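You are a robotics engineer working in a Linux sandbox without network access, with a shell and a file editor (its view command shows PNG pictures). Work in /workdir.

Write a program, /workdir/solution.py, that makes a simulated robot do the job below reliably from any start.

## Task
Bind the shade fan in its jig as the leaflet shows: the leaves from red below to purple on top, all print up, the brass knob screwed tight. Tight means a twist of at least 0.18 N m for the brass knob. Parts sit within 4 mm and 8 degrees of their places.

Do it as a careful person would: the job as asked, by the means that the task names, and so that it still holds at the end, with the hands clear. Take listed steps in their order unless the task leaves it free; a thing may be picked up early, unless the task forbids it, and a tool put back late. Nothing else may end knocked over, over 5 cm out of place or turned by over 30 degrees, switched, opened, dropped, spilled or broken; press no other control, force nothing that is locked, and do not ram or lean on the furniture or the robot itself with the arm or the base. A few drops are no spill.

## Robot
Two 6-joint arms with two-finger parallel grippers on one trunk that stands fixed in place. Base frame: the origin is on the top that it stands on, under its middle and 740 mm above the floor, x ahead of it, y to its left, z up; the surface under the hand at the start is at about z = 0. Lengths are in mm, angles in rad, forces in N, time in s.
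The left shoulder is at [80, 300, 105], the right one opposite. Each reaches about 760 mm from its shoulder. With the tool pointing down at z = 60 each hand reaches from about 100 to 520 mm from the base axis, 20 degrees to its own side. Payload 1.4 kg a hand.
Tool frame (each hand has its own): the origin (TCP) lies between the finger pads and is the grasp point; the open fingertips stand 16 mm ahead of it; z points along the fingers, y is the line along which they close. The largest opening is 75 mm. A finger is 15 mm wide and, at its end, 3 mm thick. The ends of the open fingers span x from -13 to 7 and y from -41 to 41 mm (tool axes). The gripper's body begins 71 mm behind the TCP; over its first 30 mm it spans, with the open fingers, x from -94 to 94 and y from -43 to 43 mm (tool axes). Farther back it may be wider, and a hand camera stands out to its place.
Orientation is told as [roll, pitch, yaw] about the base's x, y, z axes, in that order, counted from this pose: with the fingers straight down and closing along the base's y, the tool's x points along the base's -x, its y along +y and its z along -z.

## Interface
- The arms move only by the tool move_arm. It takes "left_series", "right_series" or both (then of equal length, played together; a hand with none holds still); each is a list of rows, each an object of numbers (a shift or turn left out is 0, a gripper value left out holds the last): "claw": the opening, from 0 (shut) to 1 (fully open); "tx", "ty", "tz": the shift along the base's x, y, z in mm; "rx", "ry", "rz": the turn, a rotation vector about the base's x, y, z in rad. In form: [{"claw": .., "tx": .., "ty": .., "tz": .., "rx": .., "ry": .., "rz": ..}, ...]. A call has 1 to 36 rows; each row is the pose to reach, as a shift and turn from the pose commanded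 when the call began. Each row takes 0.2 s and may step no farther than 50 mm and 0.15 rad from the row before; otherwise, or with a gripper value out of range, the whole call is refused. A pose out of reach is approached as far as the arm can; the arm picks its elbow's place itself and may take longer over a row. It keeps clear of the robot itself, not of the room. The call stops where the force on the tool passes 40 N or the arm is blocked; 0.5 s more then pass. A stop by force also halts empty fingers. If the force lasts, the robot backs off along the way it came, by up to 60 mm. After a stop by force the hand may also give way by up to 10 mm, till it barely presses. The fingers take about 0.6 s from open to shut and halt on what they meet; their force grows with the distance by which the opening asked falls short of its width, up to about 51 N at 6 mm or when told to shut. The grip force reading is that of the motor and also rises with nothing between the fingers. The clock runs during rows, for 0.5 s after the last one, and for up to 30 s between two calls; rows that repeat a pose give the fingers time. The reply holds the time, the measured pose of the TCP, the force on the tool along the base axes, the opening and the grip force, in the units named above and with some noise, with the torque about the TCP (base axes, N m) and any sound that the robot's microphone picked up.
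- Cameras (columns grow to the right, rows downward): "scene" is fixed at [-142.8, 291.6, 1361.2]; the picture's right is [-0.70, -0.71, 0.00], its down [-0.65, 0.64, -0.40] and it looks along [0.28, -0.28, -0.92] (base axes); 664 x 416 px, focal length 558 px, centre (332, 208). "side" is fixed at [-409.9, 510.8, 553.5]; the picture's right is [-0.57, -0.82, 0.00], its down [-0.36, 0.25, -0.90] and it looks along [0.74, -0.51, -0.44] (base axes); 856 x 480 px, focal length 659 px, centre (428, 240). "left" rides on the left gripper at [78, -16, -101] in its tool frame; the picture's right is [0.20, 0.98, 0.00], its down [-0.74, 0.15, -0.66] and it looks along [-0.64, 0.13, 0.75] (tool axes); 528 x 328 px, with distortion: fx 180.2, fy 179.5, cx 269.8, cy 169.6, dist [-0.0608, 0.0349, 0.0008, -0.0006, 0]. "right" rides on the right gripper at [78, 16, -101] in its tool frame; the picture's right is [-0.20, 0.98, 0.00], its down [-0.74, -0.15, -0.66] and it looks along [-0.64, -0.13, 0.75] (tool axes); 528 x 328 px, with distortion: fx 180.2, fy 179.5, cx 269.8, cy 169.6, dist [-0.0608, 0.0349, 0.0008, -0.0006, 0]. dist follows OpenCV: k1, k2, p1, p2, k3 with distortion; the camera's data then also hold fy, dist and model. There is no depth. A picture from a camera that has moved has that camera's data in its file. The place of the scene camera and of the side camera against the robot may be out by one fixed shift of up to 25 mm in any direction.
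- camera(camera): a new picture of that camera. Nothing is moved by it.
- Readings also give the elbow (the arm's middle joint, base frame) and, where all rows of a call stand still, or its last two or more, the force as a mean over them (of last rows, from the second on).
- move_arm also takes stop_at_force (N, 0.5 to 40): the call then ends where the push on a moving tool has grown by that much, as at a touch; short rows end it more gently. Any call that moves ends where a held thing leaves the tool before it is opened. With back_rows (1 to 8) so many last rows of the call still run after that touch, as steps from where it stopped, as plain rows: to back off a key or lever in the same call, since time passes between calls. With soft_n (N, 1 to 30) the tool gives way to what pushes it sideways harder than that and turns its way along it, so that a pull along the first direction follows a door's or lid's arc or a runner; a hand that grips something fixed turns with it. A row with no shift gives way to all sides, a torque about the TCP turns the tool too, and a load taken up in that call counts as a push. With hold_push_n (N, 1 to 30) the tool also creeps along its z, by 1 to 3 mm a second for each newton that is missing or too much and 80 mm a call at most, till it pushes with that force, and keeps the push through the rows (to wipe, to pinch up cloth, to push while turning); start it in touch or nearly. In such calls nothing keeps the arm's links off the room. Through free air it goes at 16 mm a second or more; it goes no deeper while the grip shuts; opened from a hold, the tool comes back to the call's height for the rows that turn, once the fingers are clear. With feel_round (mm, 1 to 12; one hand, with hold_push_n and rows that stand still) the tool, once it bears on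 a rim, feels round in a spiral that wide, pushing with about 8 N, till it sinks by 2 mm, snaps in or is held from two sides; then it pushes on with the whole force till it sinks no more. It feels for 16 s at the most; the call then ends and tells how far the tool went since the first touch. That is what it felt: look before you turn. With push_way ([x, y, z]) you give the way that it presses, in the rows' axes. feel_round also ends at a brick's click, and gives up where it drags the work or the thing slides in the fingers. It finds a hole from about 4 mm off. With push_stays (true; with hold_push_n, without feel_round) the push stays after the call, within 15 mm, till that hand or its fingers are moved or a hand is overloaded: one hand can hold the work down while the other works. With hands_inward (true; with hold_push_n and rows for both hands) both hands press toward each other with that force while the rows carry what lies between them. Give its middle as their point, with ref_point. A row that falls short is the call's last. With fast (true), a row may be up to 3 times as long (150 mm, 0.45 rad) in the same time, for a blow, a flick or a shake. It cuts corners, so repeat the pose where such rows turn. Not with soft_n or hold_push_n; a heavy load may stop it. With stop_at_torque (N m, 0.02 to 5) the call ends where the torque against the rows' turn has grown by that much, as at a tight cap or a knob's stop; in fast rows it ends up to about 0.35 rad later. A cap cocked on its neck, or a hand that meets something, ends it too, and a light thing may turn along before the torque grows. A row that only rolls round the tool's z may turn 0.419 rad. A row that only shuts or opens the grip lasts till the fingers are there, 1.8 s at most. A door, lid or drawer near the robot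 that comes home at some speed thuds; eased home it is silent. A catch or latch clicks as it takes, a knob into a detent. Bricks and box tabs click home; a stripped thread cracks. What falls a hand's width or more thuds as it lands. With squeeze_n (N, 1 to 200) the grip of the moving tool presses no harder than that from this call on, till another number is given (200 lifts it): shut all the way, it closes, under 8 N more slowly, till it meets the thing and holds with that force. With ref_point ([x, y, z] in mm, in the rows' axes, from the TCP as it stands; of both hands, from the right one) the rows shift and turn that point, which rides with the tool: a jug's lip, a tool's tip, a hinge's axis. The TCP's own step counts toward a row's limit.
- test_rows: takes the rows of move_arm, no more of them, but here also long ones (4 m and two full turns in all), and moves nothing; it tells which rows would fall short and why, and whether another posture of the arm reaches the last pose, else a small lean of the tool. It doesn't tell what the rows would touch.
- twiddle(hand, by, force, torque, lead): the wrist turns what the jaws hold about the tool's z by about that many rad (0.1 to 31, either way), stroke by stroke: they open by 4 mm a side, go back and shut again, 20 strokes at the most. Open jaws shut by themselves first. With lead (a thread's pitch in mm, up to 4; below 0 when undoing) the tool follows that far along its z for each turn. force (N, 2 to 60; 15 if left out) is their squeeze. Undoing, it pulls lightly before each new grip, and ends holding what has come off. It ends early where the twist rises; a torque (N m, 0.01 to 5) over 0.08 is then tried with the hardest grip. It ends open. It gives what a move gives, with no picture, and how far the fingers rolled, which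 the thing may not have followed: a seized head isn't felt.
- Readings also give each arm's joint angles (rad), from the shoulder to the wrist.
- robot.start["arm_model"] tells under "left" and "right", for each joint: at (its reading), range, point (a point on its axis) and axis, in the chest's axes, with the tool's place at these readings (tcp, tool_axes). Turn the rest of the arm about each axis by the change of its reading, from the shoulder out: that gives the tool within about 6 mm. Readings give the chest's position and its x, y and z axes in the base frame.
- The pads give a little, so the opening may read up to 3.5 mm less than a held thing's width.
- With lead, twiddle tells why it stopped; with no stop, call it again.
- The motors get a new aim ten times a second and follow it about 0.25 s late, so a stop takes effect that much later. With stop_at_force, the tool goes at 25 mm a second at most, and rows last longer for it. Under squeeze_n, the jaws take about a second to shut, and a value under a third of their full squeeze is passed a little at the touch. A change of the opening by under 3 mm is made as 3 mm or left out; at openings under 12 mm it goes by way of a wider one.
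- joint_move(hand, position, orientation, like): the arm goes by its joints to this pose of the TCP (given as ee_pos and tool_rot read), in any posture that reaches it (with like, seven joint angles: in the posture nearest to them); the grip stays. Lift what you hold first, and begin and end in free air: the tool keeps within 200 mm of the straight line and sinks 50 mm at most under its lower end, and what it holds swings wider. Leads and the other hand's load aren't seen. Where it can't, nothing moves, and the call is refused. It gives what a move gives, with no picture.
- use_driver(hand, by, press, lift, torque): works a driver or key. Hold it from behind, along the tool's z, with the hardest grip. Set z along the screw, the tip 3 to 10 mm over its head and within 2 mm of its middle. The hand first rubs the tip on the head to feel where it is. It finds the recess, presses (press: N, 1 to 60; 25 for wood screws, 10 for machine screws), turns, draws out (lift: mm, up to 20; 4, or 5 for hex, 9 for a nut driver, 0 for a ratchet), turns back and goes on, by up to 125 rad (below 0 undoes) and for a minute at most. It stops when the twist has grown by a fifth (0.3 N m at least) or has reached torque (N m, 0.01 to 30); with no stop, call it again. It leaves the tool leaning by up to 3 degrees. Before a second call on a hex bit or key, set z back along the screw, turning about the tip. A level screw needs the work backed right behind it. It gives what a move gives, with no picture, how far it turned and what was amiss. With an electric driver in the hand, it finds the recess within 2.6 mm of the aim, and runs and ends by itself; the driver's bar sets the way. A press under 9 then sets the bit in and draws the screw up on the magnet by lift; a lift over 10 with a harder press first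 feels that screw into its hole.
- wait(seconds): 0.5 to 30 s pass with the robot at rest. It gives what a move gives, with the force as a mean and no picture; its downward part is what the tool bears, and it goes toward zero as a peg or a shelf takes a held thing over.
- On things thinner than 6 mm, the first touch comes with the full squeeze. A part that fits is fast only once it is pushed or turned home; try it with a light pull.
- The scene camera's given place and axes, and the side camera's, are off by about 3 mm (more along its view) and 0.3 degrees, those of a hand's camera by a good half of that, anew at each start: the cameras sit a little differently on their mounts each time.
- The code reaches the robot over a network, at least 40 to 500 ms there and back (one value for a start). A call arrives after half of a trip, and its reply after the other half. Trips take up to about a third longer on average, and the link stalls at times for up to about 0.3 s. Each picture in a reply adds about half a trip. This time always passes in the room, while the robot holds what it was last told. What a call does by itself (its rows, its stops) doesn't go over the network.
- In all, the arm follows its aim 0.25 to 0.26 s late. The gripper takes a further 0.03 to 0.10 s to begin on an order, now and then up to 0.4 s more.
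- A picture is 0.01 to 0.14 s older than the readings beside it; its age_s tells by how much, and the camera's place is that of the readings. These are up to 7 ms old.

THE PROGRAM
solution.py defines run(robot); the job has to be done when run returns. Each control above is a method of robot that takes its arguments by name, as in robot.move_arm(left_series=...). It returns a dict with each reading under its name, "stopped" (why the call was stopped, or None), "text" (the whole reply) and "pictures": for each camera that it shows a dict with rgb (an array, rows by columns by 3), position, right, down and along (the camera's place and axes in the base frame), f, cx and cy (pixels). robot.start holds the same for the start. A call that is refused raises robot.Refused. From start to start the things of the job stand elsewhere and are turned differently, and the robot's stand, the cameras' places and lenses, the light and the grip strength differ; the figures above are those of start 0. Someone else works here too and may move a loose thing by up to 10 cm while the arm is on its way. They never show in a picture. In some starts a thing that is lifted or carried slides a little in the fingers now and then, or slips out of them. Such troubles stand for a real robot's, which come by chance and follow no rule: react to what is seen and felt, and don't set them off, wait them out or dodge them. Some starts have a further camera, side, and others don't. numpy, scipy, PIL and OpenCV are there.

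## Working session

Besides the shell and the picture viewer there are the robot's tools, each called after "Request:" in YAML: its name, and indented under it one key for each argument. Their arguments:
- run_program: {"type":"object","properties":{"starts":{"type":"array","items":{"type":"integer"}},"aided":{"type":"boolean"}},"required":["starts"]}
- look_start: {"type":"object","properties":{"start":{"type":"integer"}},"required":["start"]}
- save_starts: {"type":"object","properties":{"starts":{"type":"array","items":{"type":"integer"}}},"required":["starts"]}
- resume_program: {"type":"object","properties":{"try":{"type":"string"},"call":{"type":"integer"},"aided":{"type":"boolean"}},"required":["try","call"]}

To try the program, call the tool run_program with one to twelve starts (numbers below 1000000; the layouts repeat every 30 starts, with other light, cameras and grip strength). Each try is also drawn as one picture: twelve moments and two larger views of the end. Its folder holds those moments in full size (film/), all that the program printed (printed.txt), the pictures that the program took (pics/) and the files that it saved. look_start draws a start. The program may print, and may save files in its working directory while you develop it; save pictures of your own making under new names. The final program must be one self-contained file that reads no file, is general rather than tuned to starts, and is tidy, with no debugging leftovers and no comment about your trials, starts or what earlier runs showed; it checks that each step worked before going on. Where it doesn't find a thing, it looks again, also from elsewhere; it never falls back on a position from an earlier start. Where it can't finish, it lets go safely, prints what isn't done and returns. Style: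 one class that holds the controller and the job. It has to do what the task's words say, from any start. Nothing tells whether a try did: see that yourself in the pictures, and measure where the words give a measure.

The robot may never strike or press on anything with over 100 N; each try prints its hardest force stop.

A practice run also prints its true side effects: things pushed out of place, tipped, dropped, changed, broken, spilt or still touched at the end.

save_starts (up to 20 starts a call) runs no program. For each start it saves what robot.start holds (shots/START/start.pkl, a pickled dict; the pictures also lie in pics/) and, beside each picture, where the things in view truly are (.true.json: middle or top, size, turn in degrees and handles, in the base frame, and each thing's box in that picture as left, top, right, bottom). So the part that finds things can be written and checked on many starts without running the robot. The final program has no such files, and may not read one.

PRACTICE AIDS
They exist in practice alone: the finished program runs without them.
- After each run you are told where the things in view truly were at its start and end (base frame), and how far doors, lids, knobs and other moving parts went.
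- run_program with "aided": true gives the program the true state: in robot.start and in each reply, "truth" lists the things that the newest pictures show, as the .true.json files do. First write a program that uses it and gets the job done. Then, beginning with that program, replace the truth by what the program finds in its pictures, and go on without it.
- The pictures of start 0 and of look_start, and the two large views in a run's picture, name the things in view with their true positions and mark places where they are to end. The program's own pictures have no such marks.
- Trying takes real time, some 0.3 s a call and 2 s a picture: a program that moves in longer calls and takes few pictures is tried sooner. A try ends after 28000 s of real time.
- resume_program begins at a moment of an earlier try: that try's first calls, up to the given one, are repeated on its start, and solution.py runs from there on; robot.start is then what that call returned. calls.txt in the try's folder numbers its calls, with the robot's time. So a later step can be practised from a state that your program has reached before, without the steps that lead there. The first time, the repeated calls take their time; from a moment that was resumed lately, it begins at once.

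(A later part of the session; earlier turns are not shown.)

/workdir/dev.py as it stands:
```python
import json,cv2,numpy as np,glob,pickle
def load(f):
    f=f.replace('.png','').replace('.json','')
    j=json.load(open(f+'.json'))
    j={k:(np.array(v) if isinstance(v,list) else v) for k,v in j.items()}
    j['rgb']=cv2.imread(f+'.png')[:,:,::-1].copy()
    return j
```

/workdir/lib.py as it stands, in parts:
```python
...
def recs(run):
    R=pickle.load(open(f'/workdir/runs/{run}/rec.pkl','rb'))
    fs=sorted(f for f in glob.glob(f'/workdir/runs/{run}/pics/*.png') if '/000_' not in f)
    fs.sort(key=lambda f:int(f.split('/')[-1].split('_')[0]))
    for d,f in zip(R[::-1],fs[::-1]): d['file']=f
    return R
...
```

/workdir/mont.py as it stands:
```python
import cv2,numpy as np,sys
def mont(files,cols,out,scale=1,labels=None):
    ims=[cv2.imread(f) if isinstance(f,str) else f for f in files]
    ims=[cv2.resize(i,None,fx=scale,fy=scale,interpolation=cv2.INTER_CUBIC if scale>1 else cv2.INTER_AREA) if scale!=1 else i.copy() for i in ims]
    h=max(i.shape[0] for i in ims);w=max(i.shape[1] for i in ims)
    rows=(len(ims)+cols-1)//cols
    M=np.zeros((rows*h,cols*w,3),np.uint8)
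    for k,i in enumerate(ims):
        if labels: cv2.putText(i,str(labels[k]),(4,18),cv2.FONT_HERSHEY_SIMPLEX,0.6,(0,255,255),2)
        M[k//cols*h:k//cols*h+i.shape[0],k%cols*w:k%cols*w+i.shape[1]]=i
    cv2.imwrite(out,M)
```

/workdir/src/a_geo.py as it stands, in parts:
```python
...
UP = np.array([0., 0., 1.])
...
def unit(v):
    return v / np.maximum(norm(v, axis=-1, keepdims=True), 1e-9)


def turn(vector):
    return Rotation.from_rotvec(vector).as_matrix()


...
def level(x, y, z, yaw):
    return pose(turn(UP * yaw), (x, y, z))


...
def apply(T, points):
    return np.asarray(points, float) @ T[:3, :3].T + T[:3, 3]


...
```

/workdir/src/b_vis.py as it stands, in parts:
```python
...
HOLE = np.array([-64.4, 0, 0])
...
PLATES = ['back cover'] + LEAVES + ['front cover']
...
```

```bash
cd /workdir; grep -E "TROUBLE|PLAN|PUT|short|BEGIN" runs/016_start9/log.txt | sed -E 's/row [0-9, ]+ \(row [0-9]+:/:/; s/; short by.*//' | awk '{k=$3" "$4" "$6" "$7" "$8; if($3=="short"){c[k]++; if(k!=p && p!=""){print "   ",p,c[p]; c[p]=0}; p=k} else {if(p!=""){print "   ",p,c[p]; c[p]=0; p=""}; print}}' | cut -c1-150; grep -E "PLAN|PUT|TOOK" runs/016_start7/log.txt | cut -c1-120 | sed -n 5,26p
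```

```text
6 28 BEGIN back cover
    short left the arm would 24
35 33 PLAN back cover left [-63.7  -1.2  36.9 180.  -10.  120. ] True
    short left the arm would 1
42 42 TROUBLE back cover RuntimeError('the back cover cannot be taken like this') @ ['take', 'take']
48 50 BEGIN back cover
    short left the arm would 23
76 57 PLAN back cover left [ -63.7    1.2   36.9 -180.   -10.  -120. ] True
105 97 BEGIN red
109 100 PLAN red left [  3.6  -0.   10.9 180.   10.   -0. ] False
128 130 PUT red [260. -40.   0.   0.   0.  30.]
128 130 BEGIN red
133 134 PLAN red left [-20.   0.  11. 180.   0. 180.] True
167 179 BEGIN orange
173 183 PLAN orange left [-20.   0.  11. 180.   0. 180.] True
207 228 BEGIN yellow
213 234 PLAN yellow left [-20.   0.  11. 180.   0. 180.] True
247 277 BEGIN green
252 281 PLAN green left [  2.   0.  11. 180.   0.  -0.] False
270 307 PUT green [ 260.  -40.    0.    0.    0. -150.]
270 307 BEGIN green
275 311 PLAN green left [-20.   0.  11. 180.   0. 180.] True
329 387 BEGIN teal
334 391 PLAN teal left [  2.   0.  11. 180.   0.  -0.] False
352 416 PUT teal [ 260.  -40.    0.    0.    0. -150.]
352 416 BEGIN teal
357 420 PLAN teal left [-20.   0.  11. 180.   0. 180.] True
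388 465 BEGIN blue
394 470 PLAN blue left [-20.   0.  11. 180.   0. 180.] True
426 509 BEGIN purple
432 514 PLAN purple left [-20.   0.  11. 180.   0. 180.] True
464 557 BEGIN front cover
469 562 PLAN front cover left [  2.   0.  11. 180.   0.  -0.] False
487 586 PUT front cover [ 260.  -40.    0.    0.    0. -150.]
487 586 BEGIN front cover
492 590 PLAN front cover left [-20.   0.  11. 180.   0. 180.] True
525 638 BEGIN knob
    short left the arm would 30
561 644 PLAN knob left [  0.   0.  16. 180.   0. 135.] True
106 218 PLAN orange right [-18.4   0.   10.9 180.  -10.  180. ] True
122 246 TOOK orange 41.20 [ 2.  -0.6  1.4  1.6  0.5  0.7]
130 258 PUT orange [ 294.6 -439.4   15.1   -1.8    2.9  -86.2]
135 262 PLAN orange right [  0.4   0.   10.9 180.  -10.   -0. ] True
152 293 TOOK orange 41.20 [-2.2 -0.9  1.1 -0.1 -0.5 -0.1]
181 342 PLAN yellow right [ 20.   0.  11. 180.   0. 180.] False
191 359 TOOK yellow 41.20 [ 3.5 -0.7  0.6  0.1  0.4  0.3]
199 375 PUT yellow [ 140. -640.    0.    0.    0.   15.]
204 380 PLAN yellow right [  2.   0.  11. 180.   0.  -0.] True
222 420 TOOK yellow 40.90 [-0.7 -0.8 -5.6  0.5 -0.3  0.4]
249 473 PLAN green left [-23.1   0.   10.5 180.   20.  180. ] True
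266 501 TOOK green 41.20 [ 1.9 -2.  -0.3 -0.3  0.2 -0.7]
294 549 PLAN teal right [  2.   0.  11. 180.   0.  -0.] True
311 580 TOOK teal 41.20 [ 1.9 -0.8  1.4  0.9 -0.4  0.1]
345 633 PLAN blue right [-20.   0.  11. 180.   0. 180.] False
355 649 TOOK blue 41.20 [ 3.7 -0.8 -0.7  0.1  0.9  0. ]
363 663 PUT blue [ 160. -620.    0.    0.    0.   15.]
368 668 PLAN blue right [  2.   0.  11. 180.   0.  -0.] True
386 707 TOOK blue 40.90 [ 1.  -0.8 -5.9  0.6 -0.   0.1]
414 757 PLAN purple right [  2.   0.  11. 180.   0.  -0.] True
431 788 TOOK purple 41.20 [-2.5 -0.9  2.   0.3 -0.7  0.1]
457 838 PLAN front cover right [  2.   0.  11. 180.   0.  -0.] True
```

```bash
cd /workdir; cat > t20.py <<'E'
from lib import *
import sys,re
from collections import defaultdict
G=defaultdict(list)
for run in sys.argv[1:]:
    D={d['n']:d for d in recs(run)}
    for l in open(f'runs/{run}/log.txt'):
        m=re.search(r'  watch (.*?) \[(.*?)\]',l)
        if not m or m[1]=='back cover': continue
        d=D[int(l.split()[0])];t=d['truth'];meas=np.array(m[2].split(),float)
        if m[1] not in t or meas[2]<2.5 and m[1]!='knob' or meas[2]>10: continue
        k=t[m[1]];j=t['jig']
        P=np.mean([apply(level(*t[p]['centre'][:2],0,np.radians(t[p]['yaw'])),HOLE) for p in PLATES[:d['layers']] if p in t],0)
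        H=np.array(k['centre'])-(0,0,6.5) if m[1]=='knob' else apply(level(*k['centre'][:2],k['centre'][2]-2,np.radians(k['yaw'])),HOLE)
        off=turn(UP*-np.radians(j['yaw']))@(H-P)-(0,0,67)
        J=d['fits'][-1]['pose'];s=apply(inv(J),d['pose'][:3,3])-(-64.4,0,67);s/=s[2]
        u=unit(s[:2]);e=off-meas
        G[run[-7:],m[1],round(norm(s[:2]),0),int(np.degrees(np.arctan2(u[1],u[0]))/30)].append((e[:2]@u,e[:2]@(-u[1],u[0]),e[2],norm(s[:2])))
C=defaultdict(list)
for k,a in G.items():
    if len(a)<3: continue
    a=np.array(a).mean(0);C['knob' if k[1]=='knob' else 'far' if a[3]>.8 else 'near'].append(a)
    if k[1]=='knob': print(k,a)
for k,a in C.items(): print(k,len(a),'toward cam, across, z, slope: mean',np.mean(a,0),'sd',np.std(a,0),'corr',np.corrcoef(np.array(a)[:,[0,2]].T)[0,1].round(2))
E
python3 t20.py 016_start{0,5,7,9,29,15}
```

```text
('_start0', 'knob', np.float64(1.0), 3) [ 1.5  0.4 -2.8  0.7]
('_start0', 'knob', np.float64(1.0), 4) [ 1.4  0.6 -3.4  0.7]
('_start5', 'knob', np.float64(1.0), 0) [ 2.  -0.2  1.4  0.7]
('_start7', 'knob', np.float64(1.0), 0) [ 1.  -1.5  2.2  0.7]
('_start7', 'knob', np.float64(1.0), 1) [-0.4 -1.2 -0.2  0.7]
('_start9', 'knob', np.float64(1.0), 0) [-1.  -0.6 -0.   0.7]
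('start29', 'knob', np.float64(1.0), 0) [1.8 0.5 1.3 0.6]
far 20 toward cam, across, z, slope: mean [ 0.7 -0.5  0.1  1.3] sd [0.7 0.6 0.7 0.2] corr -0.08
knob 7 toward cam, across, z, slope: mean [ 0.9 -0.3 -0.2  0.7] sd [1.  0.8 2.  0. ] corr 0.0
near 14 toward cam, across, z, slope: mean [ 0.2 -0.2  0.5  0.3] sd [0.6 0.6 1.1 0.1] corr -0.23
```

```bash
cd /workdir && ls && wc -l src/*.py && cat build.sh && cat ed.py
```

```text
D.npy
an1.py
an2.py
arm0.py
ba.py
build.sh
cal.py
cal2.py
cal_jig.py
crop.py
ctl0.py
dev.py
ed.py
feas.py
fing.py
kin.py
lib.py
mont.py
o1.txt
o2.txt
off.pkl
old
pics
plot.py
runs
shots
solution.py
src
start0
t1.py
t10.py
t11.py
t12.py
t13.py
t14.py
t15.py
t16.py
t17.py
t18.py
t19.py
t2.py
t20.py
t3.py
t4.py
t5.py
t6.py
t7.py
t8.py
t9.py
tab.py
tr.py
v
vis0.py
xbase.py
zoom.py
  117 src/a_geo.py
  290 src/b_vis.py
  152 src/c_find.py
  785 src/d_job.py
   12 src/x_dev.py
  105 src/x_exp1.py
   24 src/x_knob.py
   94 src/x_run.py
 1579 total
cd /workdir; cat src/a_geo.py src/b_vis.py $(ls src/c_find.py 2>/dev/null) src/d_job.py src/x_dev.py src/x_run.py > solution.py; python3 -c "import solution"
def sub(path,pairs):
    s=open(path).read()
    for a,b in pairs:
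        assert s.count(a)==1,(path,a[:60],s.count(a))
        s=s.replace(a,b)
    open(path,'w').write(s)
def between(path,a,b,new):
    s=open(path).read();i=s.index(a);j=s.index(b,i) if b else len(s)
    open(path,'w').write(s[:i]+new+s[j:])
```

```bash
cd /workdir && sed -n 1,480p src/d_job.py
```

```text
# ---------------------------------------------------------------- ways to hold the things

TIPS = np.array([(7, 0, 16), (-5, 0, 16)], float)


def hand_points(opening):
    """Points on the outside of the hand; all but the fingertips carry a margin."""
    back = [(-14, 9), (-24, -2), (-34, -13), (-45, -22), (-58, -30), (-72, -38), (-97, -44)]
    finger = [(x, y, 16) for x in (7, 1, -5) for y in (0, 4)] + [(x, y, z) for x, z in back for y in (0, 9)]
    finger += [(9, 8, 0), (9, 14, -20), (9, 20, -40), (-20, 16, -30), (-40, 20, -50)]
    body = [(x, y, z) for x, z in ((-97, -60), (-97, -100), (0, -62), (45, -62), (100, -80), (105, -130)) for y in (0, 43)]
    half = np.r_[np.array(finger, float) + (0, opening / 2, 0), body]
    return np.r_[half, half * (1, -1, 1)]


def grip_at(point, yaw, tilt, depth):
    R = turn(UP * np.radians(yaw)) @ turn([0, -np.radians(tilt), 0]) @ DOWN
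    return pose(R, np.array(point) - depth * R[:, 2])


def grips_of(name):
    """The ways to hold a thing, each with its cost: poses of the tool in the thing's frame."""
    if name == 'knob':
        return [(2 * tilt, grip_at((0, 0, 6), yaw, tilt, 10)) for yaw in range(0, 360, 15) for tilt in (0, 10, 20)]
    if name == 'back cover':
        return [(abs(tilt) + .3 * abs(yaw - 180), grip_at(HOLE + UP * 29, yaw, tilt, 8))
                for yaw in range(0, 360, 15) for tilt in range(-10, 41, 10)]
    return [(abs(tilt) + cost, grip_at((x, 0, 2), yaw, tilt, 9))
            for x, yaw, cost in ((-20, 0, 0), (2, 180, 12), (20, 0, 30), (-25, 180, 30), (30, 180, 30))
            for tilt in range(-10, 36, 5)]


def suits_jig(name, grip):
    """Whether fingers that hold the thing like this stay clear of the jig's pins."""
    x = apply(grip, TIPS.mean(0))[0]
    return name in ('knob', 'back cover') or (-34 < x < -5 if grip[0, 0] < 0 else -16 < x < 22)


def width_of(name):
    return {'knob': 2 * KNOB_RADIUS, 'back cover': 6}.get(name, WIDTH)


# ---------------------------------------------------------------- the job

HANDS = ('left', 'right')
STICTION = np.array([6, 11, -10, 7, 7, 8]) * 1e-3
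CRUISE = 135
AREA = np.array([(-20, -720), (520, 720)])
MAP = np.array([(-80, -800), (760, 800)])
NEAR = (.025, .025, .03, 5, 5, 3), (10, 4, 2, 2)
STEADY = (.004, .004, .008, 1.5, 1.5, .7), (5, 2, 2)
NUDGES = [(0, 0), (0, 0), (0, 0), (1.6, 0), (-1.6, 0), (0, 1.6), (0, -1.6), (3, 0), (-3, 0)]
STRIDE, TWIST = .135, .24


class FanBinder:
    def __init__(self, robot):
        self.robot, self.now = robot, robot.start
        chest = np.array(robot.start['chest position'])
        self.arms = {hand: make_arm(robot.start['arm_model'][hand], chest) for hand in HANDS}
        self.aims = {hand: self.joints(hand) for hand in HANDS}
        self.mounts = {hand: inv(self.tool(hand)) @ make_view(robot.start['pictures'][hand]).pose for hand in HANDS}
        self.hand = HANDS[0]
        self.parked = set()
        self.places = {}
        self.scene_shift = np.eye(4)
        self.bare = self.clutter = None
        self.layers, self.top = 0, None
        self.post = HOLE + UP * (SEAT + POST)
        self.load = self.held = None
        self.tried = []
        self.stroke, self.bias = [], 0

    # ------------------------------------------------------------ moving

    @property
    def arm(self):
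        return self.arms[self.hand]

    def joints(self, hand):
        return np.array(self.now[hand + '_joint angles'])[JOINTS]

    def tool(self, hand):
        R = Rotation.from_euler('xyz', self.now[hand + '_tool_rot']).as_matrix()
        return pose(R @ DOWN, self.now[hand + '_ee_pos'])

    def opening(self):
        return self.now[self.hand + '_grip_width']

    def series(self, route, opening=None):
        start, turned, rows = forward(self.arm, self.aims[self.hand]), np.zeros(3), []
        for q in route:
            T = forward(self.arm, q)
            least = rotation_vector(T @ inv(start))
            turned = min((least + 2 * np.pi * k * unit(least) for k in (0, -1, 1)), key=lambda v: norm(v - turned))
            values = np.r_[T[:3, 3] - start[:3, 3], turned]
            rows.append(dict(zip(('tx', 'ty', 'tz', 'rx', 'ry', 'rz'), values.tolist())))
            if opening is not None:
                rows[-1]['claw'] = opening / 75
        return {self.hand + '_series': rows}

    def play(self, route, opening=None, **options):
        """Takes the working hand through these joint angles, one row for each."""
        self.parked.discard(self.hand)
        for first in range(0, len(route), 36):
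            part = route[first:first + 36]
            self.now = self.robot.move_arm(**self.series(part, opening), **options)
            self.aims[self.hand] = part[-1].copy()
            if self.now['stopped'] or 'out of reach' in self.now['text']:
                self.aims[self.hand] = self.joints(self.hand)
                raise RuntimeError('the arm stopped: %s' % (self.now['stopped'] or 'out of reach'))

    def move(self, marks, pace=25, settle=False, **options):
        """Moves through these joint angles; to settle, it ends with a dying shake that frees the sticking joints."""
        route, before = [], self.aims[self.hand]
        for q in marks:
            for count in range(1, 200):
                part = [before + (q - before) * i / count for i in range(count + 1)]
                poses = [forward(self.arm, p) for p in part]
                if all(norm(A[:3, 3] - B[:3, 3]) < pace and norm(rotation_vector(A @ inv(B))) < .14
                       for A, B in zip(poses, poses[1:])):
                    break
            route, before = route + part[1:], q
        if settle:
            route += [before + STICTION * size for size in (2.6, -2.4, 2.1, -1.9, 1.7, -1.4, 1.2, -1, 0)]
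        self.play(route, **options)
        if settle:
            off = self.joints(self.hand) - self.aims[self.hand]
            self.aims[self.hand] += off - .6 * np.clip(off, -.006, .006)

    def go(self, *poses, **options):
        self.move([lean_to_reach(self.arm, T) for T in poses], **options)

    def grip(self, opening, **options):
        self.play([self.aims[self.hand]] * 2, opening, **options)

    def dipped(self, q, depth, point=(0, 0, 0)):
        """The joint angles at which a point that rides with the tool has sunk this far by the shoulder alone."""
        T, points, axes = chain(self.arm, q)
        return q + np.eye(6)[1] * depth / -np.cross(axes[1], apply(T, point) - points[1])[2]

    def poise(self, T, height, point=(0, 0, 0), **options):
        """Settles where a dip by this height leads to the pose."""
        self.move([self.dipped(lean_to_reach(self.arm, T), -height, point)], pace=12, settle=True, **options)

    def dip(self, depth, point=(0, 0, 0)):
        """Sinks by the shoulder alone, so that the other joints stay where they have settled."""
        q = self.aims[self.hand].copy()
        q[1] = self.joints(self.hand)[1] + STICTION[1]
        self.move([self.dipped(q, depth, point)], pace=3)

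    def aloft(self, T):
        """Joint angles above this pose at which the hand and its load pass over the work and round the trunk."""
        load = apply(inv(self.held), body_of(self.load)) if self.load else TIPS
        T = shift(z=max(0, CRUISE - T[2, 3])) @ T
        for _ in range(8):
            q = lean_to_reach(self.arm, T)
            points = apply(forward(self.arm, q), load)
            low, near = 86 - points[:, 2].min(), 65 - norm(points[:, :2], axis=1).min()
            if max(low, near) < 1:
                break
            T = shift(*unit(T[:2, 3]) * max(near, 0), max(low, 0)) @ T
        return q

    def way(self, start, end):
        """Joint angles from above one pose to above another, as straight as the arm's own base allows."""
        ends = [self.aloft(start), self.aloft(end)]
        a, b = (forward(self.arm, q)[:3, 3] - np.r_[self.arm.base, 0] for q in ends)
        angles = np.arctan2([a[1], b[1]], [a[0], b[0]])
        least = min(norm(a[:2]), norm(b[:2]), 240)
        count = int(max(norm(b - a) / 42, abs(ends[1] - ends[0]).sum() / .25)) + 1
        marks = []
        for part in np.arange(1, count) / count:
            point, angle = a + part * (b - a), angles[0] + part * (angles[1] - angles[0])
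            point[:2] = self.arm.base + max(norm(point[:2]), least) * np.array([np.cos(angle), np.sin(angle)])
            marks.append(self.aloft(pose(forward(self.arm, ends[0] + part * (ends[1] - ends[0]))[:3, :3], point)))
        return [ends[0]] + marks + [ends[1]]

    def rise(self):
        T = forward(self.arm, self.aims[self.hand])
        marks = [lean_to_reach(self.arm, shift(z=z) @ T) for z in (12, 28, 50) if T[2, 3] + z < CRUISE - 10]
        self.move(marks + [self.aloft(T)])

    def travel(self, T, **options):
        if forward(self.arm, self.aims[self.hand])[2, 3] < CRUISE - 30:
            self.rise()
        self.move(self.way(forward(self.arm, self.aims[self.hand]), T), pace=46, **options)

    def passes(self, T):
        """Asks the robot whether the hand can get to this pose from above without meeting the robot itself."""
        marks = self.way(forward(self.arm, self.aims[self.hand]), T)
        route = marks[:-1:len(marks) // 30 + 1] + [marks[-1], lean_to_reach(self.arm, T)]
        return not self.robot.test_rows(**self.series(route)).get(self.hand + ' hand would fall short')

    def park(self):
        """Swings the working hand out to its own side, clear of the work and of the scene camera's view."""
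        side = 1 if self.hand == 'left' else -1
        if self.hand not in self.parked:
            self.travel(level(*(self.arm.base + (-30, side * 260)), CRUISE, side * 1.7) @ pose(DOWN))
            self.parked.add(self.hand)

    def use(self, hand):
        self.hand = HANDS[1 - HANDS.index(hand)]
        self.park()
        self.hand = hand

    # ------------------------------------------------------------ looking

    def look(self):
        view = make_view(self.robot.camera(camera=self.hand)['pictures'][self.hand])
        view.tool = view.pose @ inv(self.mounts[self.hand])
        cover_gripper(view, view.tool, self.opening())
        return view

    def overview(self, picture=None):
        view = make_view(picture or self.robot.camera(camera='scene')['pictures']['scene'])
        view.pose = self.scene_shift @ view.pose
        cover(view, corners_of((-42, -42, 0), (42, 42, 95)))
        for hand in HANDS:
            cover_arm(view, self.arms[hand], self.joints(hand))
        return view

    def shape(self, name):
        return shape_of(name, self.layers, self.top)

    def spot(self, view, name):
        """Where the scene camera may show a thing; the less striking ones are sought apart from the known ones."""
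        view = SimpleNamespace(**{**vars(view), 'free': view.free.copy()})
        for other, T in self.places.items():
            if other != name and name not in LEAVES:
                cover(view, apply(T, body_of(other)), 1)
        return hints(view, name, self.layers, *AREA)

    def explore(self):
        """Maps the table with the scene camera, with the arms in two places, and sets that camera right by the jig."""
        views = [self.overview(self.robot.start['pictures']['scene'])]
        for self.hand in HANDS:
            self.park()
        views.append(self.overview())
        for name in LEAVES + ['jig', 'front cover', 'back cover', 'knob']:
            score, T = max((self.spot(view, name)[0] for view in views), key=lambda found: found[0])
            if score > .4:
                self.places[name] = T
        rough = self.places.get('jig')
        self.locate('jig')
        if rough is not None and norm(self.places['jig'][:2, 3] - rough[:2, 3]) < 40:
            self.scene_shift = shift(*(self.places['jig'] - rough)[:2, 3])
            self.places = {name: T if name == 'jig' else self.scene_shift @ T for name, T in self.places.items()}
        for view in views:
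            view.pose = self.scene_shift @ view.pose
        busy, seen = np.swapaxes([occupied(view, *MAP) for view in views], 0, 1)
        busy, seen = busy.any(0) & (busy | ~seen).all(0), seen.any(0)
        self.bare, strange = seen & ~busy, np.uint8(busy)
        for name, T in self.places.items():
            outline = apply(T, body_of(name) + 14 * np.sign(body_of(name)))[:, :2]
            cv2.fillConvexPoly(strange, cv2.convexHull(np.int32((outline - MAP[0]) / CELL)[:, ::-1].copy()), 0)
        self.clutter = 1.4 * CELL * (cv2.distanceTransform(strange, cv2.DIST_L2, 3) - 1).clip(0)

    def hover(self, point):
        """Brings a hand's camera over this point, if any can get there."""
        options = []
        for hand, arm in self.arms.items():
            out = point[:2] - arm.base
            radius = min(norm(out), 135 + .6 * norm(out))
            for roll in np.arange(-3, 4) * .6 if norm(out) < 620 else []:
                T = level(*(arm.base + radius * unit(out)), CRUISE, np.arctan2(out[1], out[0]) + roll) @ pose(DOWN)
                T = T @ shift(x=10)
                options.append((radius / 10 + 4 * abs(roll) + self.crowding(T, 75) + 5 * (hand != self.hand), hand, T))
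        for _, hand, T in sorted(options, key=lambda option: option[0])[:8]:
            self.use(hand)
            if self.passes(T):
                self.travel(T, opening=75)
                return True
        return False

    def guesses(self, name):
        """Places to look for a thing: where it was, where the scene camera hints at it, then everywhere."""
        if name in self.places:
            yield self.places[name]
        self.park()
        view = self.overview()
        yield from (T for score, T in self.spot(view, name) if score > .2)
        middle = self.places.get(name, self.places.get('jig', shift(250)))[:2, 3]
        spots = [(x, y) for x in (110, 260, 410) for y in range(-630, 631, 180) if abs(abs(y) - 300) > 100 or x > 150]

        def remoteness(spot):
            return norm(spot - middle) + 400 * plan_view(view, np.subtract(spot, 80), np.add(spot, 80), 0)[1].mean()

        yield from (shift(*spot) for spot in sorted(spots, key=remoteness))

    def locate(self, name):
        """Finds a thing with a hand's camera, looking from right above it."""
        for guess in self.guesses(name):
            for attempt in range(3):
                if not self.hover(guess[:3, 3]):
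                    break
                T = recognise(self.look(), name, guess, self.layers, self.top)
                if T is None:
                    break
                if norm((T - guess)[:2, 3]) < 30 * (1 + attempt):
                    self.places[name] = T
                    return
                guess = T
        raise LookupError('the %s is nowhere to be seen' % name)

    def refind(self, view, name, doubt=None):
        """Brings the place of a thing up to date from this picture; doubt: how far off it may be, if that is known."""
        was = self.places[name]
        if doubt:
            found = fit(view, name, self.shape(name), was, *doubt)
            T = found.pose if found.share > .5 else None
        else:
            T = recognise(view, name, was, self.layers, self.top, 60)
        if T is not None:
            self.places[name] = T
        if T is None or norm((T - was)[:3, 3]) > 70 or norm(rotation_vector(T @ inv(was))) > .3:
            raise RuntimeError('the %s is not where it was' % name)
        return T

    def find_top(self, view):
        """Finds how the uppermost plate lies in the jig, which then helps to find the jig."""
        self.top, name = None, PLATES[self.layers - 1]
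        jig = self.refind(view, 'jig', NEAR)
        found = fit(view, name, shape_of(name), jig @ shift(z=SEAT + THICK * (self.layers - 1)),
                    (1e-4, 1e-4, .02, 2, 2, .01), (5, 2, 2))
        if found.share > .55:
            self.top = inv(jig) @ found.pose
        return self.refind(view, 'jig', NEAR)

    def find_load(self, view):
        """Finds how the hand holds its load now, and marks what the load hides."""
        if abs(self.opening() - width_of(self.load) + 1) > 2.6:
            raise RuntimeError('the %s is not in the fingers' % self.load)
        shape, best = seen_from(self.held, shape_of(self.load)), None
        spread = (.03, .05, .05, 2, 2.5, 2.5) if self.load == 'back cover' else (.03, .05, .025, 4, 2.5, 3)
        pivot = shift(z=9)
        for pitch, slide in [(0, 0)] + [(p, s) for p in (0, .15, -.15, .3, -.3, .5, -.5) for s in (0, 12, -12)][1:]:
            guess = view.tool @ pivot @ pose(turn([0, pitch, 0]), (slide, 0, 0)) @ inv(pivot)
            found = fit(view, self.load, shape, guess, spread, (14, 5, 2, 2))
            if best is None or found.score > best.score:
                best = found
            if best.share > .68:
                break
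        if best.share < .45:
            raise RuntimeError('the %s lies askew in the fingers' % self.load)
        T = best.pose @ inv(self.held)
        self.held = inv(T) @ view.tool
        cover(view, apply(T, body_of(self.load)))
        return T

    def watch(self):
        """The load's pose in the jig's frame."""
        view = self.look()
        T = self.find_load(view)
        return inv(self.refind(view, 'jig', STEADY)) @ T

    # ------------------------------------------------------------ planning

    def crowding(self, T, opening):
        """The cost of a pose of the hand near the trunk or an arm's base."""
        points = apply(T, hand_points(opening))
        gaps = [norm(points[:, :2] - centre, axis=1).min() for centre in [(0, 0)] + [arm.base for arm in self.arms.values()]]
        return 2 * max(0, 90 - min(gaps))

    def strain(self, hand, T, opening=50):
        room = slack(self.arms[hand], inverse(self.arms[hand], T))
        return 3 / room + self.crowding(T, opening) if room > .07 else np.inf

    def heights(self, points, but):
        """How high things stand under these points; what is unknown is taken to rise steeply from its outline."""
        cells = np.clip(np.round((points[:, :2] - MAP[0]) / CELL), 0, np.array(self.clutter.shape) - 1).astype(int)
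        tops = self.clutter[cells[:, 0], cells[:, 1]]
        for name, T in self.places.items():
            x, y, _ = apply(inv(level(*T[:3, 3], yaw_of(T))), points).T
            for x0, y0, length, width, top in blocks_of(name, self.layers) if name != but else []:
                tops = np.maximum(tops, (T[2, 3] + top) * ((abs(x - x0) < length + 3) & (abs(y - y0) < width + 3)))
        return tops

    def hindrance(self, name, hand, T):
        """The cost of taking or leaving a thing with the tool at this pose."""
        cost = self.strain(hand, T)
        if cost < np.inf:
            points = apply(T, hand_points(width_of(name) + 18))
            cost += 4 * np.maximum(self.heights(points, name) - points[:, 2].clip(0), 0).max()
        return cost

    def on_post(self, z, yaw):
        return level(self.post[0], self.post[1], z, yaw)

    def sweep(self, hand, grip):
        """The yaws in the jig, in clockwise order, through which this hand can turn the knob in one stroke."""
        yaws, best, run = -np.arange(0, 4 * np.pi, STRIDE), [], []
        for yaw in yaws:
            T = self.places['jig'] @ self.on_post(SEAT + POST, yaw) @ grip
            run = run + [yaw] if self.strain(hand, T) < 45 else []
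            best = max(best, run, key=len)
        return best[max(0, len(best) - 21) // 2:][:21]

    def goal(self, name, hand, grip):
        """Where a thing is in the jig's frame as it meets the tip of the post, or None if it can't get there."""
        if name == 'knob':
            yaws = self.sweep(hand, grip)
            return self.on_post(self.post[2], yaws[0]) if len(yaws) > 4 else None
        if name == 'back cover':
            return shift(z=self.post[2])
        return self.on_post(self.post[2], np.arctan2(-self.post[1], PINS[0][0] - self.post[0])) @ pose(t=-HOLE)

    def placing(self, name, hand, grip):
        """The cost of bringing a thing, held like this, into the jig."""
        if name == 'knob':
            count = len(self.sweep(hand, grip))
            return 3 * (21 - count) if count > 4 else np.inf
        if not suits_jig(name, grip):
            return np.inf
        return max(self.strain(hand, self.places['jig'] @ shift(z=z) @ grip) for z in (SEAT + THICK * self.layers, 73))

    def plan(self, name):
        """Chooses a hand and a grip, and tells whether they serve all the way into the jig."""
        options, costs = [], {}
        for hand in HANDS:
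            for cost, grip in grips_of(name):
                T = self.places[name] @ grip
                cost += self.hindrance(name, hand, T) + 5 * (hand != self.hand)
                cost += sum(25 for other, U in self.tried if other == hand and norm((T - U)[:3] * (60, 60, 60, 1)) < 20)
                if cost < np.inf:
                    key = hand, round(grip[2, 0], 2) if name == 'knob' else len(options)
                    if key not in costs:
                        costs[key] = self.placing(name, hand, grip)
                    options += [(cost + costs[key], hand, grip, True), (cost + 200, hand, grip, False)]
        for cost, hand, grip, direct in sorted(options, key=lambda option: option[0])[:40]:
            if cost < np.inf:
                self.use(hand)
                poses = [self.places[name] @ grip]
                if direct:
                    poses.append(self.places['jig'] @ self.goal(name, hand, grip) @ grip)
                if all(self.passes(T) for T in poses):
                    return grip, direct
        raise LookupError('the %s is out of reach' % name)

    def resting_places(self):
        """Places to put the load down, best first: where it came from, then bare spots of the table."""
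        name, origin, jig = self.load, self.places[self.load], self.places['jig']
        busy, seen = occupied(self.overview(), *MAP)
        room = cv2.distanceTransform(np.uint8(self.bare & ~(busy & seen)), cv2.DIST_L2, 3) * CELL
        spine = [(x, 0, 0) for x in ((0,) if name == 'knob' else np.linspace(-62, 62, 7))]
        places = []
        for x in range(100, 440, 20):
            for y in range(-640, 641, 20):
                for yaw in np.radians(np.arange(0, 360, 15)):
                    T = level(x, y, 0, yaw)
                    cells = np.round((apply(T, spine)[:, :2] - MAP[0]) / CELL).astype(int)
                    gap = room[cells[:, 0], cells[:, 1]].min()
                    if gap > 32:
                        places.append((norm(T[:2, 3] - jig[:2, 3]) / 20 + 3 * max(0, 52 - gap), T))
        if origin[2, 2] > .997 and origin[2, 3] < 21 and norm((origin - jig)[:2, 3]) > 90:
            places.append((-20, origin))
        onward = [(cost + self.placing(name, hand, grip), hand, grip) for hand in HANDS
                  for cost, grip in grips_of(name) if abs(grip[2, 0]) < (.1 if name in ('knob', 'back cover') else .3)]
        onward = [option for option in onward if option[0] < np.inf]
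        ranked = []
        for cost, T in sorted(places, key=lambda place: place[0]):
            if len(ranked) > 8 and cost > ranked[8][0] - 10:
                break
            cost += self.hindrance(name, self.hand, T @ self.held)
            if cost < np.inf:
                cost += min([300] + [more + self.strain(hand, T @ grip) for more, hand, grip in onward])
                ranked = sorted(ranked + [(cost, T)], key=lambda place: place[0])
        return [T for _, T in ranked[:12]]

    # ------------------------------------------------------------ taking and leaving

    def overhang(self, grip):
        """How far the fingertips stand out below a thing that is held like this."""
        return max(0, -apply(grip, TIPS)[:, 2].min())

    def take(self, name, grip):
        self.tried.append((self.hand, self.places[name] @ grip))
        opening = max(34, width_of(name) + 18)
```

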